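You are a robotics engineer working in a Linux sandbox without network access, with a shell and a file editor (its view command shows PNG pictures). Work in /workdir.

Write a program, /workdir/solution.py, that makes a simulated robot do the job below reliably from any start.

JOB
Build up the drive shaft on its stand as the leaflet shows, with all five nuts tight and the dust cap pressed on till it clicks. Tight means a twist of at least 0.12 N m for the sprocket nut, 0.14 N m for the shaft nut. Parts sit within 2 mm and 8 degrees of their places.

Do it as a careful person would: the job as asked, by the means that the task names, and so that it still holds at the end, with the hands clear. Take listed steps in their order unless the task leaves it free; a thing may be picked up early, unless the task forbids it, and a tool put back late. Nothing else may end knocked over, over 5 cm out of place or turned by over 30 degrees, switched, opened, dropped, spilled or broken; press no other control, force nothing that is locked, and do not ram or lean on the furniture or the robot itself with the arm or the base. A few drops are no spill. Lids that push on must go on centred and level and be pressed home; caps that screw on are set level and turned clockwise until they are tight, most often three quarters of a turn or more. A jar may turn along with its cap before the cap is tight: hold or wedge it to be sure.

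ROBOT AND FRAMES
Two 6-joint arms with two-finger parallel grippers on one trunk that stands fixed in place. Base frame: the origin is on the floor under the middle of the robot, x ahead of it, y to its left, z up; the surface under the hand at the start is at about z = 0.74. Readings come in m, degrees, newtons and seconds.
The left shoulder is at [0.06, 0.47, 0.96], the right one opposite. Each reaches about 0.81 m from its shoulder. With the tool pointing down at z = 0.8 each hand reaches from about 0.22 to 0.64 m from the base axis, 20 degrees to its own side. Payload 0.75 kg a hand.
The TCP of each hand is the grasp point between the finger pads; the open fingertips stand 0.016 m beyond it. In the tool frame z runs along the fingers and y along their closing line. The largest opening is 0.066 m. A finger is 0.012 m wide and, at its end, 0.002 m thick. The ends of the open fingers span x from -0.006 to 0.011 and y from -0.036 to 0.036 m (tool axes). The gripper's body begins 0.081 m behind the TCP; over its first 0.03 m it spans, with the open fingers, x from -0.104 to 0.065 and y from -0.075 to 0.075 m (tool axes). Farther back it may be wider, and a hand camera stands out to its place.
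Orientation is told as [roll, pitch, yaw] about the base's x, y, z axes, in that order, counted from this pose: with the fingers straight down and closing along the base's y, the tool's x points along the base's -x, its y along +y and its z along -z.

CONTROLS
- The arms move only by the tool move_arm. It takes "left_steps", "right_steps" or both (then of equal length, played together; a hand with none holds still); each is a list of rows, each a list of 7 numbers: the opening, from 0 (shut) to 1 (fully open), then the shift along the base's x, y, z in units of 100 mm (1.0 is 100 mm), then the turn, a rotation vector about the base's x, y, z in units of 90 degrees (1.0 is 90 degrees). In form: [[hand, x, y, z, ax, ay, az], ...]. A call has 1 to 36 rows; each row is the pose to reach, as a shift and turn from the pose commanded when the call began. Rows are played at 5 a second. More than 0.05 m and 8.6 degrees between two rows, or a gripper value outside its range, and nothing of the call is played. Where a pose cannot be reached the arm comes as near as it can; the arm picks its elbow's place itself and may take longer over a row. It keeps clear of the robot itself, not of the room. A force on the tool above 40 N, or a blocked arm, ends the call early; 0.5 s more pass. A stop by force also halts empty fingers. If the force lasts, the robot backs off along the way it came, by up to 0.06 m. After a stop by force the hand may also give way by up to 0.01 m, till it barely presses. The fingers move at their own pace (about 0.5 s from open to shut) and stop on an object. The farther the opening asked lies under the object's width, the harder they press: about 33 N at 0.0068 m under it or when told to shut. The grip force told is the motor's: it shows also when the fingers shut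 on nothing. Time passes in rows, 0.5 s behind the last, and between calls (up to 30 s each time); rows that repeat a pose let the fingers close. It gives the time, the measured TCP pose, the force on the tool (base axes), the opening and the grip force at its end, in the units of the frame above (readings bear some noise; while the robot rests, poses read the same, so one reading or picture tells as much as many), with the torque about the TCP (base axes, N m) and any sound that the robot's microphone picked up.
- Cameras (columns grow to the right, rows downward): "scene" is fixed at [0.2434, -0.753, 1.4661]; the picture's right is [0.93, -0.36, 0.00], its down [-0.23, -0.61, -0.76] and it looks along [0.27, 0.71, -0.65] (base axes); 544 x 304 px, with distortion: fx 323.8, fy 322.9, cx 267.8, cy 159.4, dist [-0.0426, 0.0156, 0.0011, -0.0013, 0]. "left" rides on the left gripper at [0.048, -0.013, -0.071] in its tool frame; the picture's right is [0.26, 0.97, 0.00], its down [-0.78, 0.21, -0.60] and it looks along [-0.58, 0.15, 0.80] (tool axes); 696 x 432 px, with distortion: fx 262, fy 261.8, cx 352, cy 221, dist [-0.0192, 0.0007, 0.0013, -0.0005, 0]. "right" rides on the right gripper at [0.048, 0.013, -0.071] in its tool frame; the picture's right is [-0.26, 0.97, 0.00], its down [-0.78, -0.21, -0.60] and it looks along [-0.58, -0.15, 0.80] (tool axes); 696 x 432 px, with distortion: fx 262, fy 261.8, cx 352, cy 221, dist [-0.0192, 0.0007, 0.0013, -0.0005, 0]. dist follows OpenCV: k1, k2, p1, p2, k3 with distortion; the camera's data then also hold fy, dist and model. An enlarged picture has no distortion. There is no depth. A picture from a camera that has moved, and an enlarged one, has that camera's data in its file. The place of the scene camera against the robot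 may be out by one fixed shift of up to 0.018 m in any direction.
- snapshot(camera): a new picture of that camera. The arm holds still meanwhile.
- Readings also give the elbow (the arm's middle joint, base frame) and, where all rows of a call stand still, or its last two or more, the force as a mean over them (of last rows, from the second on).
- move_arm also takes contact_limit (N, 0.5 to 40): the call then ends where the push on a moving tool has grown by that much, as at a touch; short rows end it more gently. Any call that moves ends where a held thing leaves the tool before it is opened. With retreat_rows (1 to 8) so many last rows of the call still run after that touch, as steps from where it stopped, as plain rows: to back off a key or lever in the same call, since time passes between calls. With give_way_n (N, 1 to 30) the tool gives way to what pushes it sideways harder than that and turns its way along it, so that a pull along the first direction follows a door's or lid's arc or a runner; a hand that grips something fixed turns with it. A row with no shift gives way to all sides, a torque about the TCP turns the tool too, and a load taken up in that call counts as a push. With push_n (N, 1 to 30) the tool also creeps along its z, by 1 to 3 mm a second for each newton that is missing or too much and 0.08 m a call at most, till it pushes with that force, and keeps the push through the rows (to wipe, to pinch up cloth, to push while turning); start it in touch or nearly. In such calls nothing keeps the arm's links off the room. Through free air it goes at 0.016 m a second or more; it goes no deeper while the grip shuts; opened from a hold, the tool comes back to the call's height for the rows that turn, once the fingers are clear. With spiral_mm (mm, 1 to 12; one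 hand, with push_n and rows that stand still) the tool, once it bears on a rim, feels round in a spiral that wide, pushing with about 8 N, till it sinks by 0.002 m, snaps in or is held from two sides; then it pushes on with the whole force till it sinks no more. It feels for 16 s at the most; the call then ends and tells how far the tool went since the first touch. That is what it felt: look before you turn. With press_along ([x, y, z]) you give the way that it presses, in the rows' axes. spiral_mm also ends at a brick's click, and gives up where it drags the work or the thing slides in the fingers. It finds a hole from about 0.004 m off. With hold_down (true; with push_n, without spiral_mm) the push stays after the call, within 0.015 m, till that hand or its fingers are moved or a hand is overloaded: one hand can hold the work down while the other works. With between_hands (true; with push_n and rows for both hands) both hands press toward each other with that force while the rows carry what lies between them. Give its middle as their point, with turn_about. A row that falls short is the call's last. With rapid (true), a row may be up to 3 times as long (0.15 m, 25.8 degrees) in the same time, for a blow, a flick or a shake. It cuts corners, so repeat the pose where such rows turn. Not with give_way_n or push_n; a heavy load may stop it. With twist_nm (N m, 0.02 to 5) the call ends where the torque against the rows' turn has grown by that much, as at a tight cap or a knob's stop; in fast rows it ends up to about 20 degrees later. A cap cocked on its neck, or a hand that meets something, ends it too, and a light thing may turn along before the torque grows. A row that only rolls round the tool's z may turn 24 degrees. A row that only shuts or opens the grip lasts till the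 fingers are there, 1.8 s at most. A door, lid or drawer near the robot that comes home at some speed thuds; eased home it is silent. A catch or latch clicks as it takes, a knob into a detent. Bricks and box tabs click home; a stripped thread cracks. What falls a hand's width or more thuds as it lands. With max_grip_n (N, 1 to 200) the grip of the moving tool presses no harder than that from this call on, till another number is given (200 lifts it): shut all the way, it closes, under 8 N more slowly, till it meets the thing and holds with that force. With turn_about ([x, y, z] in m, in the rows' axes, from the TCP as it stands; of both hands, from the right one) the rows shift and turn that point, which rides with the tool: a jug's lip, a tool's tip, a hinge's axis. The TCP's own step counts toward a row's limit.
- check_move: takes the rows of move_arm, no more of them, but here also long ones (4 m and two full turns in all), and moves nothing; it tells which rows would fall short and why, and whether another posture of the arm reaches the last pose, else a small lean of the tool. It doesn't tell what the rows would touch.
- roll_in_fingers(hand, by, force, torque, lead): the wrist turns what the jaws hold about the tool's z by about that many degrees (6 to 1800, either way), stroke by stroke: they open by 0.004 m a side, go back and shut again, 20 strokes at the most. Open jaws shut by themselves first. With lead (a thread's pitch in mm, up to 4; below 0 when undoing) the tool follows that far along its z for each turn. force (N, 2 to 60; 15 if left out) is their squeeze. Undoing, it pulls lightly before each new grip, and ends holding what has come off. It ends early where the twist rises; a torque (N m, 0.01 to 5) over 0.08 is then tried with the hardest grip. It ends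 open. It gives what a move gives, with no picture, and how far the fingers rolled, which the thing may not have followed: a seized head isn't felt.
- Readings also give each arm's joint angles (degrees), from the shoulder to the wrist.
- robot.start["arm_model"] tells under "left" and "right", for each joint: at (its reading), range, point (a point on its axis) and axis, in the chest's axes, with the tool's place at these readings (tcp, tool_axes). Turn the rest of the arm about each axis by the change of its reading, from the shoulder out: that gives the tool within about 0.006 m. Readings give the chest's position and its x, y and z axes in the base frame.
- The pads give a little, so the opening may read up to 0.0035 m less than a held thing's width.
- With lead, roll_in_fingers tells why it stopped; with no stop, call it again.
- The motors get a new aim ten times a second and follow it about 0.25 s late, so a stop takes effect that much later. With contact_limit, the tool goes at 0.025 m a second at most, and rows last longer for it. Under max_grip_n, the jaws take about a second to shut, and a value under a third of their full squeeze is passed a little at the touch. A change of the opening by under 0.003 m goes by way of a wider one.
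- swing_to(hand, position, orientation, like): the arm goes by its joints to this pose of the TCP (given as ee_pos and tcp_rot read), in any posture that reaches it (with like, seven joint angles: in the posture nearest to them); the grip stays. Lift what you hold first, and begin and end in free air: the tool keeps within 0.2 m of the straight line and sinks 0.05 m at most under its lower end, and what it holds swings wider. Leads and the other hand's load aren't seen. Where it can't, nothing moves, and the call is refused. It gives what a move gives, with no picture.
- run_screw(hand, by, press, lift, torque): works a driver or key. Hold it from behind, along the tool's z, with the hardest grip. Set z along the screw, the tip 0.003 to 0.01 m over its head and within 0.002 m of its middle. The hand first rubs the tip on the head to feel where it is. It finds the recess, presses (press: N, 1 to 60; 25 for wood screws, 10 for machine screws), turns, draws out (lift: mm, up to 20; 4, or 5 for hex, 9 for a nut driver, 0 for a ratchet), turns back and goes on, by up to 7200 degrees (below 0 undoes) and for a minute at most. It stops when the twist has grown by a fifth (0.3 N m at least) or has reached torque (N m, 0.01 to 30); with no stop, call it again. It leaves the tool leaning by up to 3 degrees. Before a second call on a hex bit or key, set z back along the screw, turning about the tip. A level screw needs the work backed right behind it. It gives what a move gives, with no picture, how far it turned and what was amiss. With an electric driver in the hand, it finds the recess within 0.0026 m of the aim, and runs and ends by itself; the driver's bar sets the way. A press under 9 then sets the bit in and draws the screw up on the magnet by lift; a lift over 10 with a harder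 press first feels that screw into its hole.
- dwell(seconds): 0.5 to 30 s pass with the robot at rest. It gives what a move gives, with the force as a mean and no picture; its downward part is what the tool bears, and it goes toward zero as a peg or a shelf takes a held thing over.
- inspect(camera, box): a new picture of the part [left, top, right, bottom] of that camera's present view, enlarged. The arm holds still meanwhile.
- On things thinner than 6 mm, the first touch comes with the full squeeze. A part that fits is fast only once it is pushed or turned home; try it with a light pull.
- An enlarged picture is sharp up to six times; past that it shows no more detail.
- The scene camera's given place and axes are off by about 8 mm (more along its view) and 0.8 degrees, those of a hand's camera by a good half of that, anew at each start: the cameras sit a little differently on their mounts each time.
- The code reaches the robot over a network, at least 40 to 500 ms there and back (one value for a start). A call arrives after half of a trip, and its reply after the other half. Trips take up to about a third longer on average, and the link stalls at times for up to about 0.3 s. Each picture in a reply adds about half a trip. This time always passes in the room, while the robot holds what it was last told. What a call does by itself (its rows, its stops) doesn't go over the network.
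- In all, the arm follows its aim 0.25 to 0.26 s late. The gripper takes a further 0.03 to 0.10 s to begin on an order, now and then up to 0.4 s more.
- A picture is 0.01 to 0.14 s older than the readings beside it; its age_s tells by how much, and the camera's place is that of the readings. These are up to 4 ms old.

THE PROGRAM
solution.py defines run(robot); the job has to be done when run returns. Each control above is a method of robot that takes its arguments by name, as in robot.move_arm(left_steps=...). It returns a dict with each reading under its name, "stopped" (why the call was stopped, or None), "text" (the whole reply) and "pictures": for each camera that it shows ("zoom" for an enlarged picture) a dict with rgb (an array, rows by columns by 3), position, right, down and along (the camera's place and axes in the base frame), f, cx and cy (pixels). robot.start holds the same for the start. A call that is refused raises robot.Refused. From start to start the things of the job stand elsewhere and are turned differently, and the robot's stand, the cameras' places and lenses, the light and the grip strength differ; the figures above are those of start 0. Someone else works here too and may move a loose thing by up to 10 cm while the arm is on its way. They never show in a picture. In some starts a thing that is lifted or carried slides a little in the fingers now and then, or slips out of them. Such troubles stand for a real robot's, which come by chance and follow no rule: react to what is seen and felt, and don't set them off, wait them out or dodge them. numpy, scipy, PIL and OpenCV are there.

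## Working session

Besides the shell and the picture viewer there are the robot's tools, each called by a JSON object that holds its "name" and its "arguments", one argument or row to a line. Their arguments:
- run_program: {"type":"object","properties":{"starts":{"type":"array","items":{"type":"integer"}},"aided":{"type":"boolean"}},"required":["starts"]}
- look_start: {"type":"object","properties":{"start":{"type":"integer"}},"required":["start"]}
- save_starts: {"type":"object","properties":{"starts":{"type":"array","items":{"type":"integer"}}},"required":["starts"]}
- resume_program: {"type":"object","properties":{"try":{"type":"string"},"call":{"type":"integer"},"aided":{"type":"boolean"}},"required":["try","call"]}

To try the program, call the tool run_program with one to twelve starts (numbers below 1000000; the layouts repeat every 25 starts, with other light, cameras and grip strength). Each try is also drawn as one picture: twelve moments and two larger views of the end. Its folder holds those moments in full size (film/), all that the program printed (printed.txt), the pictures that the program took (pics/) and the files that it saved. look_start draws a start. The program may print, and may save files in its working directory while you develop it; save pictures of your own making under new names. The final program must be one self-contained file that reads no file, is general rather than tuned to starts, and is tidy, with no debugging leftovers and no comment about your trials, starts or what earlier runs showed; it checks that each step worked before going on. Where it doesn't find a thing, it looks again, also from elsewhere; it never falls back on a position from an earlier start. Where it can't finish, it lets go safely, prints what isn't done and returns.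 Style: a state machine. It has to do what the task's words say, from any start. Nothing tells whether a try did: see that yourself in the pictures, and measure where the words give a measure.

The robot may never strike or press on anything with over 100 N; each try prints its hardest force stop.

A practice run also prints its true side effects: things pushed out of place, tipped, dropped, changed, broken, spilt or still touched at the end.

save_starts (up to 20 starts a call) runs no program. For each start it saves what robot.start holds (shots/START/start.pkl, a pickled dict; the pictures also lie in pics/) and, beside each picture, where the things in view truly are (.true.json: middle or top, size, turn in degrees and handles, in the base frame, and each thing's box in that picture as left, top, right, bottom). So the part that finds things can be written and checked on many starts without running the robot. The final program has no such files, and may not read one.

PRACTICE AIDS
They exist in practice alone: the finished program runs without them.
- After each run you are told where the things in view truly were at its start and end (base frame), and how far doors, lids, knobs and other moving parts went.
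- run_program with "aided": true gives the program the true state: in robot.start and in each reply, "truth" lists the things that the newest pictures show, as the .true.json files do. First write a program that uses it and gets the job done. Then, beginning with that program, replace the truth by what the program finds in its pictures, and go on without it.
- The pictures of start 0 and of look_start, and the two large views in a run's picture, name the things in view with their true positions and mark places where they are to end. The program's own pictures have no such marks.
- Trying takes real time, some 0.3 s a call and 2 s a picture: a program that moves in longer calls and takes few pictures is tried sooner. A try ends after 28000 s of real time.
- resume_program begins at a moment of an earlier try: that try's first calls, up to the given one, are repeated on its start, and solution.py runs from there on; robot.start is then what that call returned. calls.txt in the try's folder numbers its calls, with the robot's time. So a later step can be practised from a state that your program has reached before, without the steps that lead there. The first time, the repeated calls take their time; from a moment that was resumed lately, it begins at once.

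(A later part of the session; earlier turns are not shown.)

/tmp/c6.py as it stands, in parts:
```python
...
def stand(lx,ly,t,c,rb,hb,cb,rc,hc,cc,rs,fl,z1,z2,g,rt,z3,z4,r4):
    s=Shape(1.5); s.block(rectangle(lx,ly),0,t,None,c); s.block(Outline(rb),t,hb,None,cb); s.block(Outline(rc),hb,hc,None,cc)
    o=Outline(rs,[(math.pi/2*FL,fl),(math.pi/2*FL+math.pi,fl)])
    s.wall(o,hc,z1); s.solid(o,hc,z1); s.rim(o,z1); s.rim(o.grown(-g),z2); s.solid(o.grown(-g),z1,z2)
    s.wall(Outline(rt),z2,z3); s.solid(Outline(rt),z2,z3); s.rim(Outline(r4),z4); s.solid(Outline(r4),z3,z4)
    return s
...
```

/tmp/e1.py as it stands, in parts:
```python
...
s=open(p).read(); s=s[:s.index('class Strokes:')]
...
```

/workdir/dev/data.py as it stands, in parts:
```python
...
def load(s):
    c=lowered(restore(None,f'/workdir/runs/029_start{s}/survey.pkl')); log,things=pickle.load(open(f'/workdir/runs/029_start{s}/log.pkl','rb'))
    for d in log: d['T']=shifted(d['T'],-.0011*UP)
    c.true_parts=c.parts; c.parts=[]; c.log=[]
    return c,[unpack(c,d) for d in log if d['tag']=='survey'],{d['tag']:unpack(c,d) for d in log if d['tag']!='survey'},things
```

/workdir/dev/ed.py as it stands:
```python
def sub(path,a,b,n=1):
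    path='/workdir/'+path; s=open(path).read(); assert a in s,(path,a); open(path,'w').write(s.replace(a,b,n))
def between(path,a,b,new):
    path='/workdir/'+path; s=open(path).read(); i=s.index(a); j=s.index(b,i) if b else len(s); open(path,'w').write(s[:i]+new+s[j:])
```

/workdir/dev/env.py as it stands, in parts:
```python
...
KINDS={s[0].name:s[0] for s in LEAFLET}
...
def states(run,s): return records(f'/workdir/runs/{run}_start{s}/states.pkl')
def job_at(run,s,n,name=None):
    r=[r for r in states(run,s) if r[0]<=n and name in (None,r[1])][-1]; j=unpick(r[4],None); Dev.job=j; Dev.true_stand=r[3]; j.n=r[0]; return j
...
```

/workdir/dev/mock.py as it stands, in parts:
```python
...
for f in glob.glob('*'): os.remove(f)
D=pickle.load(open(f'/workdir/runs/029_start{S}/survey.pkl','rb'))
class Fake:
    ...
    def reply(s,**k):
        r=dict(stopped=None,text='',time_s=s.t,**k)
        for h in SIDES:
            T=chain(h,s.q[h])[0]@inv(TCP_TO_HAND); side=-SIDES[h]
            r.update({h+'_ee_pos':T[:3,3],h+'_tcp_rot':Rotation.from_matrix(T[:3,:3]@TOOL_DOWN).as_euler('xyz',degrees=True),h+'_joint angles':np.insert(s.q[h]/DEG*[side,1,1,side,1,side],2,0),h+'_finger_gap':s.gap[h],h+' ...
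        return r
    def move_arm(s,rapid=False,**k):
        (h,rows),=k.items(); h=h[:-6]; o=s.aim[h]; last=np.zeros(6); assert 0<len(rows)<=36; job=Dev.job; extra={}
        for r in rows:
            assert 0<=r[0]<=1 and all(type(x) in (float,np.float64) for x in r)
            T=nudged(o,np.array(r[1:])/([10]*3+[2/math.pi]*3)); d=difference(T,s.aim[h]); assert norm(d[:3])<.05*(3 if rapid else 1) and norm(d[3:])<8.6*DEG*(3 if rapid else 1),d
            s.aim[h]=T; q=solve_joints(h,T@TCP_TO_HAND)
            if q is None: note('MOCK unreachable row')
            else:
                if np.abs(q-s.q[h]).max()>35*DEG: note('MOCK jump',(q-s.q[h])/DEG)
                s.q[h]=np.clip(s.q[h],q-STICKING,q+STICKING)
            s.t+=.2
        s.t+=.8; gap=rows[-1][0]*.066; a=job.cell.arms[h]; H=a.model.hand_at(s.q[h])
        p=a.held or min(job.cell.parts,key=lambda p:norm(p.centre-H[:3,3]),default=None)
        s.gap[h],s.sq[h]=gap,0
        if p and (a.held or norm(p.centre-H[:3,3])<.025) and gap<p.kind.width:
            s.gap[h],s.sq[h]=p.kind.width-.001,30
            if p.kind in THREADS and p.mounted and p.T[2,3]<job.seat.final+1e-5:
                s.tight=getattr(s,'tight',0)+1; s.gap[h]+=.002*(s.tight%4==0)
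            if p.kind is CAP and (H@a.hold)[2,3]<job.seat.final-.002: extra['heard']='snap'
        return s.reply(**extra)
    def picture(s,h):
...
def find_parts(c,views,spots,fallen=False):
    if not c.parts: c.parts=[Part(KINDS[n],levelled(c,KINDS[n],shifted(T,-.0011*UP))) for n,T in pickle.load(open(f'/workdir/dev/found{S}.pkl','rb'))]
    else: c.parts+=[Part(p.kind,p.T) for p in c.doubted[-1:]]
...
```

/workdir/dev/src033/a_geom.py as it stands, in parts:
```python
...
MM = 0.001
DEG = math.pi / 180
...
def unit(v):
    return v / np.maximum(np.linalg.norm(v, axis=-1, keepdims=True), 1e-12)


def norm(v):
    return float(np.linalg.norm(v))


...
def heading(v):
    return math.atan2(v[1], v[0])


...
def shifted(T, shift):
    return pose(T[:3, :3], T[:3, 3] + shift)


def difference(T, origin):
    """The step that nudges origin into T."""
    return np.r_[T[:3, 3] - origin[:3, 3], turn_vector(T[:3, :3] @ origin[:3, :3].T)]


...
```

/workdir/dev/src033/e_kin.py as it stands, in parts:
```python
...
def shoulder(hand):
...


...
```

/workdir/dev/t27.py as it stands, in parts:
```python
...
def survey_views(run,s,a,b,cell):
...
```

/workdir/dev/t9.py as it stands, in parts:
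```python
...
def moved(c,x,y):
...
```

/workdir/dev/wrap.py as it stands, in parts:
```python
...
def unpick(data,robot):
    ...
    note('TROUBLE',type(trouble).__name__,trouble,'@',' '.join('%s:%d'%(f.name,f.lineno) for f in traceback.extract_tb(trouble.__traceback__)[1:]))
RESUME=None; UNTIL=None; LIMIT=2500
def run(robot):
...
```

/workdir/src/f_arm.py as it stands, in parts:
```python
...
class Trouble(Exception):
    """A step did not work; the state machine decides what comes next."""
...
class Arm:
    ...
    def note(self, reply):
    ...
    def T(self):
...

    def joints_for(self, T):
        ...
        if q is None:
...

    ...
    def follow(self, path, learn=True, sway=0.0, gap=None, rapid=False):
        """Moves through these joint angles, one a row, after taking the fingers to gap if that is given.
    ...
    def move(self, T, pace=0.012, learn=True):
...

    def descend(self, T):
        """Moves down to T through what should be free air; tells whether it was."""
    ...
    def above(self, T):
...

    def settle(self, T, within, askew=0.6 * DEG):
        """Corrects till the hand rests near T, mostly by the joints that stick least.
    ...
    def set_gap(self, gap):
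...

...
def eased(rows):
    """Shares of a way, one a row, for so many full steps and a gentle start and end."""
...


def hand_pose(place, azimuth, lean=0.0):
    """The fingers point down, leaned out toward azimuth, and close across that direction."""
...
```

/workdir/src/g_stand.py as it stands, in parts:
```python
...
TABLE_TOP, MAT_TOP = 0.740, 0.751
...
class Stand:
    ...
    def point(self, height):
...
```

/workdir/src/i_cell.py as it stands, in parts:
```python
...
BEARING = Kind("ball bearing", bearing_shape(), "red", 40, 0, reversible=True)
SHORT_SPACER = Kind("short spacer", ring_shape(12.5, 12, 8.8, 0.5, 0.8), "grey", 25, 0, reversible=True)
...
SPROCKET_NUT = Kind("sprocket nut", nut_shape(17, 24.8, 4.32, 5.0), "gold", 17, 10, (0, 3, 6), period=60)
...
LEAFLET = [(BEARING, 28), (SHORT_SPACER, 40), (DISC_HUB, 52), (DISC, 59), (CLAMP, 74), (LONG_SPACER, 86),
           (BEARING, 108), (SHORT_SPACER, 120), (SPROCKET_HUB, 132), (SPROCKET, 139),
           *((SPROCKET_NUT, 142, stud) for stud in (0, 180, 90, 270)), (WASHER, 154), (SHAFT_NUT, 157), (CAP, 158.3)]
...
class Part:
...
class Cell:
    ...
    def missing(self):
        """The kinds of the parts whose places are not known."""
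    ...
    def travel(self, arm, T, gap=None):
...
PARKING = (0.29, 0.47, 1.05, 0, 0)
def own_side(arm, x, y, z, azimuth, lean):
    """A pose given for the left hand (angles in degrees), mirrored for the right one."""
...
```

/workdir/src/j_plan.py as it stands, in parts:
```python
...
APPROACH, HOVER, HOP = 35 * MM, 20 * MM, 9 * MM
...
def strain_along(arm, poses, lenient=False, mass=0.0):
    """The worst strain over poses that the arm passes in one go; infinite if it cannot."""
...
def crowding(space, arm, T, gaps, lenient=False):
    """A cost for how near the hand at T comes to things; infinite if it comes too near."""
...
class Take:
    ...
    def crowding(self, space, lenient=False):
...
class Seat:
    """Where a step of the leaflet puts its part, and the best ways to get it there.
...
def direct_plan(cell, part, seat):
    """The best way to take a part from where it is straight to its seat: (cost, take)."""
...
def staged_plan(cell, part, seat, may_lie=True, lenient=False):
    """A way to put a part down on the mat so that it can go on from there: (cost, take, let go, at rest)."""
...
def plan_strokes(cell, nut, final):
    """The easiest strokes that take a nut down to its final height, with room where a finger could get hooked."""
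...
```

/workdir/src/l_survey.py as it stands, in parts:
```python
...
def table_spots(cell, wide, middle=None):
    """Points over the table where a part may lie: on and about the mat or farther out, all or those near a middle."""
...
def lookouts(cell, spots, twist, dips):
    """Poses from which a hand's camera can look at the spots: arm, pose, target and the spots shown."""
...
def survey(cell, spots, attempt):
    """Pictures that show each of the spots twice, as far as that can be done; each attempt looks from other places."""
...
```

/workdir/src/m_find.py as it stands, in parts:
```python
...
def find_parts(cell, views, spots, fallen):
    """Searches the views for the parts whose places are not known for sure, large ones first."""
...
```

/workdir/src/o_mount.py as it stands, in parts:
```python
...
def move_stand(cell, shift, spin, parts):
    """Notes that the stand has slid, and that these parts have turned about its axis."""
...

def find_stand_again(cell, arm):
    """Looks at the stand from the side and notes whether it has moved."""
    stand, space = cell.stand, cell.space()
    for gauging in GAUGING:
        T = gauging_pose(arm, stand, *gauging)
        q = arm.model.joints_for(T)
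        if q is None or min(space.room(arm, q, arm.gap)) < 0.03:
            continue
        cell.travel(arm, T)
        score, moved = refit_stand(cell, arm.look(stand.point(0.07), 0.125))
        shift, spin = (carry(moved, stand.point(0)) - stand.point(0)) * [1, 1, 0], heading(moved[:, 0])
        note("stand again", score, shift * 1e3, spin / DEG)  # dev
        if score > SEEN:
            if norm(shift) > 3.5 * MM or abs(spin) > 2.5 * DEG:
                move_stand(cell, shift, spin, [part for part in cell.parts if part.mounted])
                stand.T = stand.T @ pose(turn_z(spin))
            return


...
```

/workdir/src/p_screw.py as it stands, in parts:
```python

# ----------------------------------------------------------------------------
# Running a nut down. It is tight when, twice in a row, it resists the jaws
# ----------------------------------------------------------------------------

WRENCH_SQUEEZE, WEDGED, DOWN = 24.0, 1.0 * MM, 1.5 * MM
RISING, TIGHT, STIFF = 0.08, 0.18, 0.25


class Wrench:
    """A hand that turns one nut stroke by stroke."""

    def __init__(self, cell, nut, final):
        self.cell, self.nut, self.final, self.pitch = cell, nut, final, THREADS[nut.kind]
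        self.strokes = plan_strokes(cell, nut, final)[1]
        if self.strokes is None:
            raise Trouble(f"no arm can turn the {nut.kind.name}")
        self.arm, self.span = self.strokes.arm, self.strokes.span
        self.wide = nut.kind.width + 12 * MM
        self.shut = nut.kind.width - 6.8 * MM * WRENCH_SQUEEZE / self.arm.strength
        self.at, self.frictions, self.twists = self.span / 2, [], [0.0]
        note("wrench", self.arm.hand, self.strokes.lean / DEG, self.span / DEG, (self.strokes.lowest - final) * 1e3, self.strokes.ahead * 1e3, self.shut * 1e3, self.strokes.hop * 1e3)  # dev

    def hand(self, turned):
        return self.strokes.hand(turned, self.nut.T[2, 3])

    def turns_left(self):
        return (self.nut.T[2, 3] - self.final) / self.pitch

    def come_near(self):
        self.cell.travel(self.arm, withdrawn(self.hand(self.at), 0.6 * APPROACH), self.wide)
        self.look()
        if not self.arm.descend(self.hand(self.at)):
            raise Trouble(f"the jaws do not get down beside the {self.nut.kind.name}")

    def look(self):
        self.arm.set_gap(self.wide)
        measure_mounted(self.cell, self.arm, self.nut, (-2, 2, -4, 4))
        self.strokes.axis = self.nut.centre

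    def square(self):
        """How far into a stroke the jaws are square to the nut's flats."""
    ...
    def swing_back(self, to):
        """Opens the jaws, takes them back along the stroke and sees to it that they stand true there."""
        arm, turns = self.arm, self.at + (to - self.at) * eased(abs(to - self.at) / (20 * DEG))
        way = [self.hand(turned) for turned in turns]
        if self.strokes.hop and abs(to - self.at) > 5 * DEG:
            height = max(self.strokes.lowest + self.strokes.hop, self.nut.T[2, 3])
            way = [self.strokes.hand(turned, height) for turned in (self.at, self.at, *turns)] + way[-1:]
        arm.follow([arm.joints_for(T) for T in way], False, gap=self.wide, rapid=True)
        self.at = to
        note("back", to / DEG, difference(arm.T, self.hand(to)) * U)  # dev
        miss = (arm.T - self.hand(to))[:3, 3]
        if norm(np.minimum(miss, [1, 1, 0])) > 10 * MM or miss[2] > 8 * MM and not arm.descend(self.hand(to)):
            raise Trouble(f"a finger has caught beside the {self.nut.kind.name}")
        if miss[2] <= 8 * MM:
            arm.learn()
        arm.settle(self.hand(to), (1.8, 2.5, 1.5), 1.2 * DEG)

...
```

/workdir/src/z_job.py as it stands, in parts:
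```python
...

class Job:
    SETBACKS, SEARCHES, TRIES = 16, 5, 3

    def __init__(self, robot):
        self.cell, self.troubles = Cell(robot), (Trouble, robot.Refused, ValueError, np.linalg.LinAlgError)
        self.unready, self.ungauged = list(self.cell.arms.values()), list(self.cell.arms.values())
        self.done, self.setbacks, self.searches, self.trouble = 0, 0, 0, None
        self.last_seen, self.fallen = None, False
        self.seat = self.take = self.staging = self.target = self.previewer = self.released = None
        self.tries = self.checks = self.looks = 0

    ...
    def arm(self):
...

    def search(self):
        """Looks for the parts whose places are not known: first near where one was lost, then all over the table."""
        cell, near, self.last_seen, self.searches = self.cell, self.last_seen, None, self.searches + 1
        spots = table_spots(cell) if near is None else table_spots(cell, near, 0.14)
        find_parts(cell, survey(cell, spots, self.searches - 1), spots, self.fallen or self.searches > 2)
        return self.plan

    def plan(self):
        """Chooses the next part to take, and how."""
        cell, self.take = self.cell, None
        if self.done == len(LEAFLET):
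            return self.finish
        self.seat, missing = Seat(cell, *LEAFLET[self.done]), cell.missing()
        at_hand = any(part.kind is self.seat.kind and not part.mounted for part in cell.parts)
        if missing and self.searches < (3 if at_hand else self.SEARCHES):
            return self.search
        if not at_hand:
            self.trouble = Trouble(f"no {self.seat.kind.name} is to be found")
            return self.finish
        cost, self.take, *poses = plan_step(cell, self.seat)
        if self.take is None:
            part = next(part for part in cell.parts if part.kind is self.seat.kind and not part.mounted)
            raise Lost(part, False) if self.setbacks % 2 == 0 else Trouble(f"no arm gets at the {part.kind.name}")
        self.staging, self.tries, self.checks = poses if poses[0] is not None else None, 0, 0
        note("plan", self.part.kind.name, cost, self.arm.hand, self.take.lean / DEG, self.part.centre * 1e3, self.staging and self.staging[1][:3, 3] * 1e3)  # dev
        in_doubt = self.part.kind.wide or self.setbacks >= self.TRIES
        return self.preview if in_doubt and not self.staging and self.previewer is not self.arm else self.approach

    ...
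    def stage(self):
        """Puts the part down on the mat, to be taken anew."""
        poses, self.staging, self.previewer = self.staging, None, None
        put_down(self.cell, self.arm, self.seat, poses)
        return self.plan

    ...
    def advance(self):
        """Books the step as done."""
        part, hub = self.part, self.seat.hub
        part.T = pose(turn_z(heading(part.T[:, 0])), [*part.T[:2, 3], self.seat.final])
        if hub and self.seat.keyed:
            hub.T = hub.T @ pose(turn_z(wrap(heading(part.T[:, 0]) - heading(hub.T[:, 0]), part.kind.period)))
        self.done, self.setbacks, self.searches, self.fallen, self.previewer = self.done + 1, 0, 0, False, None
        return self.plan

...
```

```bash
cd /workdir; python3 - <<'E'
exec(open('/workdir/dev/ed.py').read())
sub('src/p_screw.py','''        miss = (arm.T - self.hand(to))[:3, 3]
        if norm(np.minimum(miss, [1, 1, 0])) > 10 * MM or miss[2] > 8 * MM and not arm.descend(self.hand(to)):
            raise Trouble(f"a finger has caught beside the {self.nut.kind.name}")
        if miss[2] <= 8 * MM:
''','''        miss, high = (arm.T - self.hand(to))[:3, 3], arm.above(self.hand(to)) > 8 * MM
        if norm(miss[:2] if high else miss) > 10 * MM or high and not arm.descend(self.hand(to)):
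            raise Trouble(f"a finger has caught beside the {self.nut.kind.name}")
        if not high:
''')
sub('src/z_job.py','SETBACKS, SEARCHES, TRIES = 16, 5, 3','SETBACKS, SEARCHES, STAGINGS, TRIES = 16, 6, 10, 3')
sub('src/z_job.py','''        self.done, self.setbacks, self.searches, self.trouble = 0, 0, 0, None
        self.last_seen, self.fallen = None, False
''','''        self.done = self.setbacks = self.searches = self.surveys = self.stagings = self.pulls = 0
        self.trouble, self.last_seen, self.fallen = None, None, False
''')
between('src/z_job.py','    def search(self)','    def plan(self)','''    def search(self):
        """Looks for the parts whose places are not known: first near where one was lost, then all over the table."""
        cell, near, self.last_seen = self.cell, self.last_seen, None
        self.searches, self.surveys = self.searches + 1, self.surveys + 1
        spots = table_spots(cell, self.searches > 1 or near is not None, near)
        find_parts(cell, survey(cell, spots, self.surveys - 1 if self.searches > 1 else 0), spots, self.fallen or self.searches > 2)
        return self.plan

    def position(self):
        """Draws the stand a little nearer if a sprocket nut would else be out of reach."""
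        self.pulls += 1
        if self.setbacks:
            find_stand_again(self.cell, nearer_arm(self.cell))
        if not nuts_within_reach(self.cell):
            draw_stand_nearer(self.cell, nearer_arm(self.cell))
        self.pulls = self.TRIES
        return self.plan

''')
sub('src/z_job.py','''        if not at_hand:
            self.trouble = Trouble(f"no {self.seat.kind.name} is to be found")
            return self.finish
''','''        if not at_hand or self.stagings > self.STAGINGS:
            self.trouble = Trouble(f"the {self.seat.kind.name} {'cannot be brought to its seat' if at_hand else 'is not found'}")
            return self.finish
        if self.pulls < self.TRIES:
            return self.position
''')
sub('src/z_job.py','''        poses, self.staging, self.previewer = self.staging, None, None
''','''        poses, self.staging, self.previewer, self.stagings = self.staging, None, None, self.stagings + 1
''')
sub('src/z_job.py','''        self.done, self.setbacks, self.searches, self.fallen, self.previewer = self.done + 1, 0, 0, False, None
''','''        self.done, self.setbacks, self.stagings, self.fallen, self.previewer = self.done + 1, 0, 0, False, None
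        self.searches = min(self.searches, 2)
''')
sub('src/z_job.py','''class Job:''','''class Job:''')
open('/workdir/src/q_pull.py','w').write('''

# ----------------------------------------------------------------------------
# A stand that is too far off is slid nearer, by less than would put it out of place
# ----------------------------------------------------------------------------

LONGEST_PULL, HARDEST_STROKES = 42 * MM, 8.5


def nearer_arm(cell):
    return min(cell.arms.values(), key=lambda arm: norm(cell.board[:3, 3] - shoulder(arm.hand)))


def nuts_within_reach(cell):
    seats = [Seat(cell, *step) for step in LEAFLET if step[0] is SPROCKET_NUT]
    return all(plan_strokes(cell, Part(SPROCKET_NUT, seat.T), seat.final)[0] < HARDEST_STROKES for seat in seats)


def draw_stand_nearer(cell, arm):
    """Takes the bare shaft as low as there is room, and slides the stand toward the arm's shoulder."""
    inward, space, wide = unit((shoulder(arm.hand) - cell.board[:3, 3]) * [1, 1, 0]), cell.space(), 36 * MM
    pull = (cell.board[:3, 3] + LONGEST_PULL * inward - cell.stand.point(0)) * [1, 1, 0]
    if norm(pull) < 8 * MM:
        return
    options = []
    for height, lean in itertools.product(np.arange(40, 91, 5) * MM, np.arange(45, 71, 5) * DEG):
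        hand = hand_pose(cell.stand.point(height) - 5 * MM * inward, heading(-inward), lean)
        way = [hand, shifted(hand, pull + APPROACH * inward)]
        options.append((height / (20 * MM) + strain_along(arm, way) + crowding(space, arm, hand, (wide, 22 * MM)), hand))
    cost, hand = min(options, key=lambda option: option[0])
    if cost == math.inf:
        raise Trouble("no hand gets at the shaft")
    cell.travel(arm, shifted(hand, APPROACH * inward), wide)
    arm.move(hand)
    arm.settle(hand, (1.5, 1.5, 3.0))
    arm.set_gap(0.0)
    note("shaft", cost, hand[2, 3] - MAT_TOP, math.acos(-hand[2, 2]) / DEG, arm.gap * 1e3, difference(arm.T, hand) * U, arm.force)  # dev
    if not 11 * MM < arm.gap < 18 * MM:
        raise Trouble("the fingers have missed the shaft")
    start, asked, made = arm.T, 0.0, np.zeros(3)
    for _ in range(5):
        left = norm(pull) - made @ unit(pull)
        if left > 2 * MM:
            way = [shifted(start, (asked + share * 0.8 * left) * unit(pull)) for share in eased(left / (4 * MM))]
            arm.follow([arm.joints_for(T) for T in way], learn=False)
            asked, made = asked + 0.8 * left, (arm.T - start)[:3, 3] * [1, 1, 0]
            note("pull", asked * 1e3, difference(arm.T, start) * U, arm.force, arm.torque, arm.gap * 1e3)  # dev
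    arm.move(arm.T, learn=False)
    move_stand(cell, made, 0.0, [])
    arm.set_gap(wide)
    arm.move(shifted(arm.T, APPROACH * inward))
    find_stand_again(cell, arm, exactly=True)
''')
sub('src/o_mount.py','''def find_stand_again(cell, arm):
    """Looks at the stand from the side and notes whether it has moved."""''','''def find_stand_again(cell, arm, exactly=False):
    """Looks at the stand from the side and notes where it is, if it has clearly moved or if that is asked for exactly."""''')
sub('src/o_mount.py','if norm(shift) > 3.5 * MM or abs(spin) > 2.5 * DEG:','if exactly or norm(shift) > 3.5 * MM or abs(spin) > 2.5 * DEG:')
E
cat > dev/t32.py <<'E'
src=open('/workdir/dev/t27.py').read().split("if __name__")[0]; exec(src)
j=job_at('039',14,34,'plan'); cell=j.cell
for a,b,wide,fallen in ((34,63,False,False),(63,90,True,False),(90,119,True,True)):
    t=time.time(); print('search',a,b); V=survey_views('039',14,a,b,cell); find_parts(cell,V,table_spots(cell,wide),fallen); print([k.name for k in cell.missing()],'%.0fs'%(time.time()-t))
    if not cell.missing(): break
for a in cell.arms.values(): a.held=None; a.q=a.joints_for(own_side(a,*PARKING))
print(nuts_within_reach(cell))
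for p in cell.parts:
    if p.kind in (BEARING,SHORT_SPACER):
        seat=Seat(cell,*next(s for s in LEAFLET if s[0] is p.kind)); t=time.time(); print(p.kind.name,p.centre*1e3,p.T[:3,2].round(2).tolist(),direct_plan(cell,p,seat)[0],end=' ')
        c,tk,lo,re=staged_plan(cell,p,seat); print(c,tk and (tk.arm.hand,tk.lean/DEG,tk.hand[2,:3].round(2).tolist()),re if re is None else re[:3,3]*1e3,'%.0fs'%(time.time()-t))
for attempt in range(6):
    for wide in (False,True):
        spots=table_spots(cell,wide); o=lookouts(cell,spots,(0, 12, -12)[attempt % 3], ((55, 72), (42, 62))[attempt % 2]); n=sum(x[3].astype(int) for x in o); print(attempt,wide,len(spots),len(o),(n==0).sum(),(n==1).sum())
E
OMP_NUM_THREADS=1 python3 dev/t32.py
```

```text
Traceback (most recent call last):
  File "/workdir/dev/t32.py", line 1, in <module>
    src=open('/workdir/dev/t27.py').read().split("if __name__")[0]; exec(src)
                                                                    ~~~~^^^^^
  File "<string>", line 1
    src=open('/workdir/dev/t21.py').read().split("
                                                 ^
SyntaxError: unterminated string literal (detected at line 1)
```

```bash
cd /workdir; sed -i "1s/.*/exec(open('\/workdir\/dev\/t27.py').read().rsplit('if __name__',1)[0])/" dev/t32.py; OMP_NUM_THREADS=1 python3 dev/t32.py
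```

```text
search 34 63
found brake disc 0.73 [518.6 328.7 758.5] 0.00
found blue sprocket hub 0.66 [302.2 -312.4 762.0] 0.00
found red disc hub 0.63 [567.6 -145.6 762.0] 0.00
found chain sprocket 0.63 [574.8 -361.8 755.3] 8.47
found clamp plate 0.65 [416.9 186.9 756.9] 0.00
found ball bearing 0.64 [338.7 36.7 757.0] 0.00
found ball bearing 0.62 [490.6 453.2 746.0] 0.00
found dust cap 0.73 [299.0 183.4 762.0] 0.00
found long spacer 0.67 [346.9 286.1 762.0] 0.00
found shaft nut 0.67 [382.5 -44.8 755.8] 0.00
found sprocket nut 0.59 [614.5 78.9 763.4] 0.00
found sprocket nut 0.58 [341.3 -65.9 763.4] 0.00
found short spacer 0.57 [283.0 -119.5 752.7] 44.06
found shaft washer 0.57 [340.1 -157.7 760.5] 0.00
found sprocket nut 0.53 [427.7 -373.6 752.4] 0.00
found sprocket nut 0.53 [649.0 -133.3 752.4] 0.00
['short spacer'] 19s
search 63 90
['short spacer'] 3s
search 90 119
found short spacer 0.47 [640.1 274.2 752.9] 95.24
[] 3s
True
ball bearing [338.7  36.7 757. ] [0.0, 0.0, 1.0] 1.2252988299262613 3.0242304731882586 ('left', -0.0, [0.0, 0.0, -1.0]) [357.8  32.9 751. ] 10s
ball bearing [490.6 453.2 746. ] [0.0, 0.0, 1.0] 2.3950239910373305 3.5920246586717504 ('left', -0.0, [0.0, 0.0, -1.0]) [506.5 164.3 751. ] 6s
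short spacer [ 283.  -119.5  752.7] [-0.7, 0.0, 0.72] 0.7592532322998518 3.489592762398715 ('right', -40.0, [-0.06, -0.13, -0.99]) [308.2 -17.6 751. ] 12s
short spacer [640.1 274.2 752.9] [-0.99, 0.1, -0.09] inf 5.463556955833355 ('left', -50.0, [-0.7, 0.16, -0.69]) [506.5 164.3 751. ] 4s
0 False 519 172 71 2
0 True 786 199 72 13
1 False 519 200 69 1
1 True 786 221 70 7
2 False 519 170 70 1
2 True 786 194 73 11
3 False 519 199 68 2
3 True 786 223 75 13
4 False 519 171 69 0
4 True 786 206 70 11
5 False 519 192 68 2
5 True 786 216 69 16
```

```bash
cd /workdir; grep -E " (found|== search)" runs/039_start16/log.txt | sed 's/ real.*//' | cut -c1-100 | head -24; cat dev/mk.sh; dev/mk.sh dev/wrap.py; sed -i 's/^RESUME=None; UNTIL=None/RESUME=None; UNTIL=1/' solution.py; grep -n "^RESUME" solution.py; cat > /tmp/mk16.py <<'E'
exec(open('/workdir/dev/env.py').read())
for s in range(12,24):
    j=job_at('039',s,130 if s in (14,16) else 63,'plan') if s in (14,16) else [unpick(r[4],None) for r in states('039',s) if r[1]=='pick'][0]
    c=j.cell; os.makedirs(f'/workdir/runs/029_start{100+s}',exist_ok=True) if False else None
    pickle.dump(dict(stand=c.board,arms={h:(None,a.model.errors) for h,a in c.arms.items()},parts=[(p.kind.name,p.T) for p in c.parts]),open(f'/workdir/dev/world{s}.pkl','wb')); print(s,len(c.parts),end='; ')
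E
OMP_NUM_THREADS=1 python3 /tmp/mk16.py; python3 - <<'E'
exec(open('/workdir/dev/ed.py').read())
sub('dev/mock.py',"D=pickle.load(open(f'/workdir/runs/029_start{S}/survey.pkl','rb'))","D=pickle.load(open(f'/workdir/runs/029_start{S}/survey.pkl' if S>24 else f'/workdir/dev/world{S}.pkl','rb'))")
sub('dev/mock.py',"for n,T in pickle.load(open(f'/workdir/dev/found{S}.pkl','rb'))]","for n,T in pickle.load(open(f'/workdir/dev/found{S}.pkl','rb'))] if S>24 else [Part(KINDS[n],T) for n,T in D['parts']]")
sub('dev/mock.py',"        return s.reply(**extra)","        if gap<.001 and norm((H[:3,3]-job.cell.stand.point(0))[:2])<.06 and job.done==0 and not a.held: s.gap[h],s.sq[h]=.015,30\n        return s.reply(**extra)")
E
OMP_NUM_THREADS=1 timeout 500 python3 dev/mock.py 16; grep -E "shaft 0|shaft [0-9]|pull|TROUBLE|CRASH|plan |wrench|END|MOCK" /tmp/mock16/log.txt | grep -v == | cut -c1-150
```

```text
34 74s == search 0
63 119s found blue sprocket hub 0.64 [650.7 -147.7 762.0] 0.00
63 119s found brake disc 0.62 [676.1 292.1 758.5] 0.00
63 119s found chain sprocket 0.59 [595.6 -397.2 751.7] 6.34
63 119s found red disc hub 0.52 [409.1 244.8 762.0] 0.00
63 119s found ball bearing 0.58 [487.8 5.5 757.0] 0.00
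63 119s found ball bearing 0.57 [530.5 335.8 757.0] 0.00
63 119s found clamp plate 0.54 [445.6 93.5 756.9] 0.00
63 119s found dust cap 0.70 [377.6 120.0 755.9] 25.33
63 119s found shaft washer 0.58 [441.3 -161.2 760.5] 0.00
63 119s found short spacer 0.58 [540.2 233.1 757.0] 0.00
63 119s found sprocket nut 0.56 [656.6 -254.6 763.4] 0.00
63 119s found sprocket nut 0.56 [471.7 -361.8 752.4] 0.00
63 119s found sprocket nut 0.55 [403.4 -263.1 763.4] 0.00
63 119s found sprocket nut 0.54 [435.9 -62.4 763.4] 0.00
63 119s found long spacer 0.54 [440.3 352.0 762.0] 0.00
63 119s found shaft nut 0.60 [396.2 -306.2 755.8] 0.00
63 119s == search 0
92 180s == search 0
121 225s found short spacer 0.47 [376.1 -13.4 752.5] 90.21
#!/bin/sh
# dev/mk.sh [extra files]: with extras a dev build, without them the final program
cd /workdir
if [ $# -gt 0 ]; then cat src/[a-z]_*.py "$@" > solution.py; else cat src/[a-z]_*.py | grep -v '# dev$' > solution.py; fi
python3 -m py_compile solution.py
2998:RESUME=None; UNTIL=1; LIMIT=2500
12 17; 13 17; 14 16; 15 17; 16 17; 17 17; 18 17; 19 17; 20 17; 21 16; 22 17; 23 17; The drive shaft is built up, its five nuts are tight and the dust cap has clicked home.
67 112s shaft 6.44 0.09 45.00 15.00 [0.3 -0.1 2.5 -0.1 -0.2 -0.0] [0.0 0.0 0.0]
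68 115s pull 33.60 [-24.5 21.1 7.3 -0.4 -0.5 0.0] [0.0 0.0 0.0] [0.0 0.0 0.0] 15.00
69 117s pull 41.32 [-30.4 26.1 6.9 -0.4 -0.5 0.0] [0.0 0.0 0.0] [0.0 0.0 0.0] 15.00
74 123s plan ball bearing 1.15 left 50.00 [530.5 335.8 757.0] None
98 163s plan short spacer 0.67 left 40.00 [540.2 233.1 757.0] None
122 203s plan red disc hub 1.05 left 45.00 [409.1 244.8 762.0] None
145 240s plan brake disc 0.41 left 40.00 [676.1 292.1 758.5] None
165 277s plan clamp plate 0.95 left 40.00 [445.6 93.5 756.9] None
187 310s plan long spacer 0.73 left 40.00 [440.3 352.0 762.0] None
208 346s plan ball bearing 0.31 left 40.00 [487.8 5.5 757.0] None
228 375s plan short spacer 3.47 left 50.00 [376.1 -13.4 752.5] None
248 410s plan blue sprocket hub 1.58 right 50.00 [650.7 -147.7 762.0] None
270 448s plan chain sprocket 4.13 right 30.00 [595.6 -397.2 751.7] [441.4 18.5 751.0]
283 470s plan chain sprocket 0.82 left 50.00 [441.4 18.6 758.5] None
304 507s plan sprocket nut 0.73 left 45.00 [435.9 -62.4 763.4] None
323 534s wrench left 45.00 60.00 8.00 5.00 11.56 9.00
330 543s MOCK jump [-4.7 0.9 -0.4 24.7 0.2 -35.1]
331 546s MOCK jump [5.1 -4.1 6.8 -24.9 -8.8 36.5]
331 546s MOCK jump [5.1 4.1 -6.6 -25.1 8.6 36.7]
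332 547s MOCK jump [-4.7 0.9 -0.4 24.7 0.2 -35.0]
333 550s MOCK jump [5.1 -4.1 6.8 -24.9 -8.8 36.5]
333 550s MOCK jump [5.1 4.1 -6.6 -25.1 8.6 36.7]
334 552s MOCK jump [-4.7 0.9 -0.4 24.7 0.2 -35.0]
335 554s MOCK jump [5.1 -4.1 6.8 -24.9 -8.8 36.5]
335 554s MOCK jump [5.1 4.1 -6.6 -25.1 8.6 36.7]
336 556s MOCK jump [-4.7 0.9 -0.4 24.7 0.2 -35.0]
337 559s MOCK jump [5.1 -4.1 6.8 -24.9 -8.8 36.5]
337 559s MOCK jump [5.1 4.1 -6.6 -25.1 8.6 36.7]
338 561s MOCK jump [-4.7 0.9 -0.4 24.7 0.2 -35.0]
339 563s MOCK jump [5.1 -4.1 6.8 -24.9 -8.8 36.5]
339 563s MOCK jump [5.1 4.1 -6.6 -25.1 8.6 36.7]
340 565s MOCK jump [-4.7 0.9 -0.4 24.7 0.2 -35.0]
341 568s MOCK jump [5.1 -4.1 6.8 -24.9 -8.8 36.5]
341 568s MOCK jump [5.1 4.1 -6.6 -25.1 8.6 36.7]
342 569s MOCK jump [-4.7 0.9 -0.4 24.7 0.2 -35.0]
343 572s MOCK jump [5.1 -4.1 6.8 -24.9 -8.8 36.5]
343 572s MOCK jump [5.1 4.1 -6.6 -25.1 8.6 36.7]
344 574s MOCK jump [-4.7 0.9 -0.4 24.7 0.2 -35.0]
345 576s MOCK jump [5.1 -4.1 6.8 -24.9 -8.8 36.5]
345 576s MOCK jump [5.1 4.1 -6.6 -25.1 8.6 36.7]
346 578s MOCK jump [-4.7 0.9 -0.4 24.7 0.2 -35.0]
347 581s MOCK jump [5.1 -4.1 6.8 -24.9 -8.8 36.5]
347 581s MOCK jump [5.1 4.1 -6.6 -25.1 8.6 36.7]
348 583s MOCK jump [-4.7 0.9 -0.4 24.7 0.2 -35.0]
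349 585s MOCK jump [5.1 -4.1 6.8 -24.9 -8.8 36.5]
349 585s MOCK jump [5.1 4.1 -6.6 -25.1 8.6 36.7]
350 587s MOCK jump [-4.7 0.9 -0.4 24.7 0.2 -35.0]
351 590s MOCK jump [5.1 -4.1 6.8 -24.9 -8.8 36.5]
351 590s MOCK jump [5.1 4.1 -6.6 -25.1 8.6 36.7]
352 591s MOCK jump [-4.7 0.9 -0.4 24.7 0.2 -35.0]
353 594s MOCK jump [5.1 -4.1 6.8 -24.9 -8.8 36.5]
353 594s MOCK jump [5.1 4.1 -6.6 -25.1 8.6 36.7]
354 596s MOCK jump [-4.7 0.9 -0.4 24.7 0.2 -35.0]
355 598s MOCK jump [5.1 -4.1 6.8 -24.9 -8.8 36.5]
355 598s MOCK jump [5.1 4.1 -6.6 -25.1 8.6 36.7]
356 600s MOCK jump [-4.7 0.9 -0.4 24.7 0.2 -35.0]
357 603s MOCK jump [5.1 -4.1 6.8 -24.9 -8.8 36.5]
357 603s MOCK jump [5.1 4.1 -6.6 -25.1 8.6 36.7]
358 605s MOCK jump [-4.7 0.9 -0.4 24.7 0.2 -35.0]
359 607s MOCK jump [5.1 -4.1 6.8 -24.9 -8.8 36.5]
359 607s MOCK jump [5.1 4.1 -6.6 -25.1 8.6 36.7]
360 609s MOCK jump [-4.7 0.9 -0.4 24.7 0.2 -35.0]
361 612s MOCK jump [5.1 -4.1 6.8 -24.9 -8.8 36.5]
361 612s MOCK jump [5.1 4.1 -6.6 -25.1 8.6 36.7]
362 613s MOCK jump [-4.7 0.9 -0.4 24.7 0.2 -35.0]
363 616s MOCK jump [5.1 -4.1 6.8 -24.9 -8.8 36.5]
363 616s MOCK jump [5.1 4.1 -6.6 -25.1 8.6 36.7]
366 619s MOCK jump [-4.7 0.9 -0.4 24.7 0.2 -35.0]
367 622s MOCK jump [4.7 -0.8 0.4 -25.4 -0.2 36.0]
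368 624s MOCK jump [-4.7 0.9 -0.4 24.7 0.2 -35.0]
369 627s MOCK jump [5.1 -4.1 6.8 -24.9 -8.8 36.5]
369 627s MOCK jump [5.1 4.1 -6.6 -25.1 8.6 36.7]
370 628s MOCK jump [-4.7 0.9 -0.4 24.7 0.2 -35.0]
371 631s MOCK jump [5.1 -4.1 6.8 -24.9 -8.8 36.5]
371 631s MOCK jump [5.1 4.1 -6.6 -25.1 8.6 36.7]
372 633s MOCK jump [-4.7 0.9 -0.4 24.7 0.2 -35.0]
373 635s MOCK jump [5.1 -4.1 6.8 -24.9 -8.8 36.5]
373 635s MOCK jump [5.1 4.1 -6.6 -25.1 8.6 36.7]
374 637s MOCK jump [-4.7 0.9 -0.4 24.7 0.2 -35.0]
375 640s MOCK jump [5.1 -4.1 6.8 -24.9 -8.8 36.5]
375 640s MOCK jump [5.1 4.1 -6.6 -25.1 8.6 36.7]
376 642s MOCK jump [-4.7 0.9 -0.4 24.7 0.2 -35.0]
377 644s MOCK jump [5.1 -4.1 6.8 -24.9 -8.8 36.5]
377 644s MOCK jump [5.1 4.1 -6.6 -25.1 8.6 36.7]
378 646s MOCK jump [-4.7 0.9 -0.4 24.7 0.2 -35.0]
379 649s MOCK jump [5.1 -4.1 6.8 -24.9 -8.8 36.5]
379 649s MOCK jump [5.1 4.1 -6.6 -25.1 8.6 36.7]
380 650s MOCK jump [-4.7 0.9 -0.4 24.7 0.2 -35.0]
381 653s MOCK jump [5.1 -4.1 6.8 -24.9 -8.8 36.5]
381 653s MOCK jump [5.1 4.1 -6.6 -25.1 8.6 36.7]
382 655s MOCK jump [-4.7 0.9 -0.4 24.7 0.2 -35.0]
383 657s MOCK jump [5.1 -4.1 6.8 -24.9 -8.8 36.5]
383 657s MOCK jump [5.1 4.1 -6.6 -25.1 8.6 36.7]
384 659s MOCK jump [-4.7 0.9 -0.4 24.7 0.2 -35.0]
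385 662s MOCK jump [5.1 -4.1 6.8 -24.9 -8.8 36.5]
385 662s MOCK jump [5.1 4.1 -6.6 -25.1 8.6 36.7]
386 664s MOCK jump [-4.7 0.9 -0.4 24.7 0.2 -35.0]
387 666s MOCK jump [5.1 -4.1 6.8 -24.9 -8.8 36.5]
387 666s MOCK jump [5.1 4.1 -6.6 -25.1 8.6 36.7]
388 668s MOCK jump [-4.7 0.9 -0.4 24.7 0.2 -35.0]
389 671s MOCK jump [5.1 -4.1 6.8 -24.9 -8.8 36.5]
389 671s MOCK jump [5.1 4.1 -6.6 -25.1 8.6 36.7]
390 672s MOCK jump [-4.7 0.9 -0.4 24.7 0.2 -35.0]
391 675s MOCK jump [5.1 -4.1 6.8 -24.9 -8.8 36.5]
391 675s MOCK jump [5.1 4.1 -6.6 -25.1 8.6 36.7]
392 677s MOCK jump [-4.7 0.9 -0.4 24.7 0.2 -35.0]
393 679s MOCK jump [5.1 -4.1 6.8 -24.9 -8.8 36.5]
393 679s MOCK jump [5.1 4.1 -6.6 -25.1 8.6 36.7]
396 682s MOCK jump [-4.7 0.9 -0.4 24.7 0.2 -35.0]
402 692s MOCK jump [-4.7 0.9 -0.4 24.7 0.2 -35.0]
408 701s MOCK jump [-4.7 0.9 -0.4 24.7 0.2 -35.0]
414 711s MOCK jump [-4.7 0.9 -0.4 24.7 0.2 -35.0]
420 720s MOCK jump [-4.7 0.9 -0.4 24.7 0.2 -35.0]
428 731s MOCK jump [-4.7 0.9 -0.4 24.7 0.2 -35.0]
449 756s plan sprocket nut 0.61 right 45.00 [656.6 -254.6 763.4] None
470 790s wrench left 35.00 60.00 4.00 2.00 11.56 0.00
604 1005s plan sprocket nut 2.61 right 15.00 [471.7 -361.8 752.4] [411.4 -1.4 751.0]
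619 1030s plan sprocket nut 0.22 left 35.00 [411.4 -1.2 763.4] None
639 1063s wrench left 35.00 60.00 4.00 2.00 11.56 0.00
765 1263s plan sprocket nut 0.95 right 45.00 [403.4 -263.1 763.4] None
785 1297s wrench right 45.00 60.00 4.00 2.00 11.56 0.00
792 1306s MOCK jump [-4.8 -0.8 -0.4 27.5 -0.1 -38.5]
793 1308s MOCK jump [5.3 -3.7 6.0 -26.7 -8.7 38.9]
793 1308s MOCK jump [5.3 3.9 -5.8 -26.6 8.7 38.9]
794 1309s MOCK jump [-4.8 -0.8 -0.4 27.5 -0.1 -38.5]
795 1311s MOCK jump [5.3 -3.7 6.0 -26.7 -8.7 38.9]
795 1311s MOCK jump [5.3 3.9 -5.8 -26.6 8.7 38.9]
796 1313s MOCK jump [-4.8 -0.8 -0.4 27.5 -0.1 -38.5]
797 1315s MOCK jump [5.3 -3.7 6.0 -26.7 -8.7 38.9]
797 1315s MOCK jump [5.3 3.9 -5.8 -26.7 8.7 38.9]
798 1317s MOCK jump [-4.8 -0.8 -0.4 27.5 -0.1 -38.6]
801 1321s MOCK jump [5.3 -3.7 5.9 -26.7 -8.7 39.0]
801 1321s MOCK jump [5.3 3.9 -5.8 -26.7 8.7 38.9]
802 1323s MOCK jump [-4.8 -0.8 -0.4 27.5 -0.1 -38.6]
805 1328s MOCK jump [5.3 -3.7 5.9 -26.7 -8.7 39.0]
805 1328s MOCK jump [5.3 3.9 -5.8 -26.7 8.7 38.9]
806 1329s MOCK jump [-4.8 -0.8 -0.4 27.5 -0.1 -38.6]
809 1334s MOCK jump [5.3 -3.7 5.9 -26.7 -8.7 39.0]
809 1334s MOCK jump [5.3 3.9 -5.8 -26.7 8.7 39.0]
810 1336s MOCK jump [-4.8 -0.8 -0.4 27.5 -0.1 -38.6]
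813 1340s MOCK jump [5.3 -3.7 5.9 -26.8 -8.7 39.0]
813 1340s MOCK jump [5.3 3.9 -5.8 -26.7 8.7 39.0]
814 1342s MOCK jump [-4.8 -0.8 -0.4 27.6 -0.1 -38.7]
817 1346s MOCK jump [5.3 -3.7 5.9 -26.8 -8.7 39.0]
817 1346s MOCK jump [5.3 3.9 -5.8 -26.7 8.7 39.0]
818 1348s MOCK jump [-4.8 -0.8 -0.4 27.6 -0.1 -38.7]
821 1352s MOCK jump [5.3 -3.7 5.9 -26.8 -8.7 39.1]
821 1352s MOCK jump [5.3 3.8 -5.8 -26.7 8.7 39.0]
822 1354s MOCK jump [-4.8 -0.8 -0.4 27.6 -0.1 -38.7]
825 1359s MOCK jump [5.3 -3.7 5.9 -26.8 -8.7 39.1]
825 1359s MOCK jump [5.3 3.8 -5.8 -26.8 8.7 39.0]
826 1360s MOCK jump [-4.8 -0.8 -0.4 27.6 -0.1 -38.7]
829 1365s MOCK jump [5.3 -3.7 5.9 -26.8 -8.7 39.1]
829 1365s MOCK jump [5.3 3.8 -5.8 -26.8 8.7 39.1]
830 1367s MOCK jump [-4.8 -0.8 -0.4 27.6 -0.1 -38.8]
833 1371s MOCK jump [5.3 -3.7 5.9 -26.8 -8.7 39.1]
833 1371s MOCK jump [5.3 3.8 -5.8 -26.8 8.7 39.1]
834 1373s MOCK jump [-4.8 -0.8 -0.4 27.7 -0.1 -38.8]
837 1377s MOCK jump [5.3 -3.7 5.9 -26.9 -8.7 39.2]
837 1377s MOCK jump [5.3 3.8 -5.8 -26.8 8.7 39.1]
838 1379s MOCK jump [-4.8 -0.8 -0.4 27.7 -0.1 -38.8]
841 1383s MOCK jump [5.3 -3.7 5.9 -26.9 -8.8 39.2]
841 1383s MOCK jump [5.3 3.8 -5.8 -26.8 8.7 39.1]
842 1385s MOCK jump [-4.8 -0.8 -0.4 27.7 -0.1 -38.8]
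845 1390s MOCK jump [5.3 -3.6 5.9 -26.9 -8.8 39.2]
845 1390s MOCK jump [5.3 3.8 -5.8 -26.8 8.7 39.2]
846 1391s MOCK jump [-4.8 -0.8 -0.4 27.7 -0.1 -38.9]
849 1396s MOCK jump [5.3 -3.6 5.9 -26.9 -8.8 39.2]
849 1396s MOCK jump [5.3 3.8 -5.8 -26.9 8.7 39.2]
850 1398s MOCK jump [-4.8 -0.8 -0.4 27.7 -0.1 -38.9]
853 1402s MOCK jump [5.3 -3.7 5.9 -26.9 -8.7 39.2]
853 1402s MOCK jump [5.3 3.8 -5.8 -26.9 8.7 39.2]
856 1405s MOCK jump [-4.8 -0.8 -0.4 27.7 -0.1 -38.9]
859 1410s MOCK jump [4.8 -0.8 0.4 -27.7 -0.1 38.9]
860 1412s MOCK jump [-4.8 -0.8 -0.4 27.7 -0.1 -38.9]
863 1416s MOCK jump [5.3 -3.7 5.9 -26.9 -8.7 39.2]
863 1416s MOCK jump [5.3 3.8 -5.8 -26.9 8.7 39.2]
864 1418s MOCK jump [-4.8 -0.8 -0.4 27.7 -0.1 -38.9]
867 1422s MOCK jump [5.3 -3.7 5.9 -26.9 -8.7 39.2]
867 1422s MOCK jump [5.3 3.8 -5.8 -26.9 8.7 39.2]
868 1424s MOCK jump [-4.8 -0.8 -0.4 27.7 -0.1 -38.9]
871 1429s MOCK jump [5.3 -3.7 5.9 -26.9 -8.8 39.2]
871 1429s MOCK jump [5.3 3.8 -5.8 -26.9 8.7 39.2]
872 1430s MOCK jump [-4.8 -0.8 -0.4 27.7 -0.1 -38.9]
875 1435s MOCK jump [5.3 -3.7 5.9 -26.9 -8.8 39.2]
875 1435s MOCK jump [5.3 3.8 -5.8 -26.9 8.7 39.2]
876 1437s MOCK jump [-4.8 -0.8 -0.4 27.7 -0.1 -38.9]
879 1441s MOCK jump [5.3 -3.7 5.9 -26.9 -8.8 39.2]
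879 1441s MOCK jump [5.3 3.8 -5.8 -26.9 8.7 39.2]
880 1443s MOCK jump [-4.8 -0.8 -0.4 27.7 -0.1 -38.9]
883 1447s MOCK jump [5.3 -3.7 5.9 -26.9 -8.8 39.2]
883 1447s MOCK jump [5.3 3.8 -5.8 -26.9 8.7 39.2]
884 1449s MOCK jump [-4.8 -0.8 -0.4 27.7 -0.1 -38.9]
887 1453s MOCK jump [5.3 -3.7 5.9 -26.9 -8.8 39.2]
887 1453s MOCK jump [5.3 3.8 -5.8 -26.9 8.7 39.2]
888 1455s MOCK jump [-4.8 -0.8 -0.4 27.7 -0.1 -38.9]
891 1460s MOCK jump [5.3 -3.7 5.9 -26.9 -8.8 39.2]
891 1460s MOCK jump [5.3 3.8 -5.8 -26.9 8.7 39.2]
892 1461s MOCK jump [-4.8 -0.8 -0.4 27.7 -0.1 -38.9]
895 1466s MOCK jump [5.3 -3.7 5.9 -26.9 -8.8 39.2]
895 1466s MOCK jump [5.3 3.8 -5.8 -26.9 8.7 39.2]
896 1468s MOCK jump [-4.8 -0.8 -0.4 27.7 -0.1 -38.9]
899 1472s MOCK jump [5.3 -3.7 5.9 -26.9 -8.8 39.2]
899 1472s MOCK jump [5.3 3.8 -5.8 -26.9 8.7 39.2]
900 1474s MOCK jump [-4.8 -0.8 -0.4 27.7 -0.1 -38.9]
903 1478s MOCK jump [5.3 -3.7 5.9 -26.9 -8.8 39.2]
903 1478s MOCK jump [5.3 3.8 -5.8 -26.9 8.7 39.2]
904 1480s MOCK jump [-4.8 -0.8 -0.4 27.7 -0.1 -38.9]
907 1484s MOCK jump [5.3 -3.7 5.9 -26.9 -8.8 39.2]
907 1484s MOCK jump [5.3 3.8 -5.8 -26.9 8.7 39.2]
908 1486s MOCK jump [-4.8 -0.8 -0.4 27.7 -0.1 -38.9]
911 1491s MOCK jump [5.3 -3.7 5.9 -26.9 -8.8 39.2]
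911 1491s MOCK jump [5.3 3.8 -5.8 -26.9 8.7 39.2]
914 1494s MOCK jump [-4.8 -0.8 -0.4 27.7 -0.1 -38.9]
922 1505s MOCK jump [-4.8 -0.8 -0.4 27.7 -0.1 -38.9]
930 1516s MOCK jump [-4.8 -0.8 -0.4 27.7 -0.1 -38.9]
938 1527s MOCK jump [-4.8 -0.8 -0.4 27.7 -0.1 -38.9]
946 1539s MOCK jump [-4.8 -0.8 -0.4 27.7 -0.1 -38.9]
956 1551s MOCK jump [-4.8 -0.8 -0.4 27.7 -0.1 -38.9]
979 1578s plan shaft washer 2.69 right 45.00 [441.3 -161.2 760.5] None
996 1603s plan shaft nut 2.17 right 50.00 [396.2 -306.2 755.8] None
1015 1632s wrench left 39.00 60.00 2.00 2.00 13.56 9.00
1150 1871s plan dust cap 0.72 left 40.00 [377.6 120.0 755.9] None
1169 1908s END real 44 cpu 44
```

{"name": "run_program", "arguments": {
  "starts": [16]
}}

```text
start 16: the program ran to its end; ended at 211 s after 100 calls; force stops 0; side effects: none; picture: runs/040_start16/film.png
truly, at the start (base frame, m): ball bearing middle [0.486, 0.008, 0.757], turned -76.0 degrees; short spacer middle [0.375, -0.012, 0.752], turned -91.0 degrees; red disc hub middle [0.406, 0.247, 0.762], turned -60.0 degrees; brake disc middle [0.673, 0.295, 0.758], turned 86.0 degrees; clamp plate middle [0.444, 0.096, 0.757], turned 86.0 degrees; long spacer middle [0.436, 0.354, 0.762], turned -31.0 degrees; ball bearing middle [0.527, 0.338, 0.757], turned -122.0 degrees; short spacer middle [0.537, 0.236, 0.757], turned -123.0 degrees; blue sprocket hub middle [0.65, -0.144, 0.762], turned -71.0 degrees; chain sprocket middle [0.595, -0.394, 0.754], turned -65.0 degrees; shaft washer middle [0.44, -0.159, 0.76], turned -99.0 degrees; sprocket nut middle [0.471, -0.359, 0.752], turned -121.0 degrees; sprocket nut middle [0.435, -0.06, 0.763], turned 142.0 degrees; sprocket nut middle [0.656, -0.251, 0.763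], turned 124.0 degrees; sprocket nut middle [0.403, -0.261, 0.763], turned 43.0 degrees; shaft nut middle [0.396, -0.304, 0.756], turned -127.0 degrees
truly, at the end (base frame, m): ball bearing middle [0.486, 0.008, 0.757], turned -76.0 degrees; short spacer middle [0.375, -0.012, 0.752], turned -91.0 degrees; red disc hub middle [0.406, 0.247, 0.762], turned -60.0 degrees; brake disc middle [0.673, 0.295, 0.758], turned 86.0 degrees; clamp plate middle [0.444, 0.096, 0.757], turned 86.0 degrees; long spacer middle [0.436, 0.354, 0.762], turned -31.0 degrees; ball bearing middle [0.572, 0.037, 0.785], turned -94.0 degrees; blue sprocket hub middle [0.65, -0.144, 0.762], turned -71.0 degrees; chain sprocket middle [0.595, -0.394, 0.754], turned -65.0 degrees; shaft washer middle [0.44, -0.159, 0.76], turned -99.0 degrees; sprocket nut middle [0.471, -0.359, 0.752], turned -121.0 degrees; sprocket nut middle [0.435, -0.06, 0.763], turned 142.0 degrees; sprocket nut middle [0.656, -0.251, 0.763], turned 124.0 degrees; sprocket nut middle [0.403, -0.261, 0.763], turned 43.0 degrees; shaft nut middle [0.396, -0.304, 0.756], turned -127.0 degrees; dust cap middle [0.374, 0.121, 0.756], turned 119.0 degrees
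```

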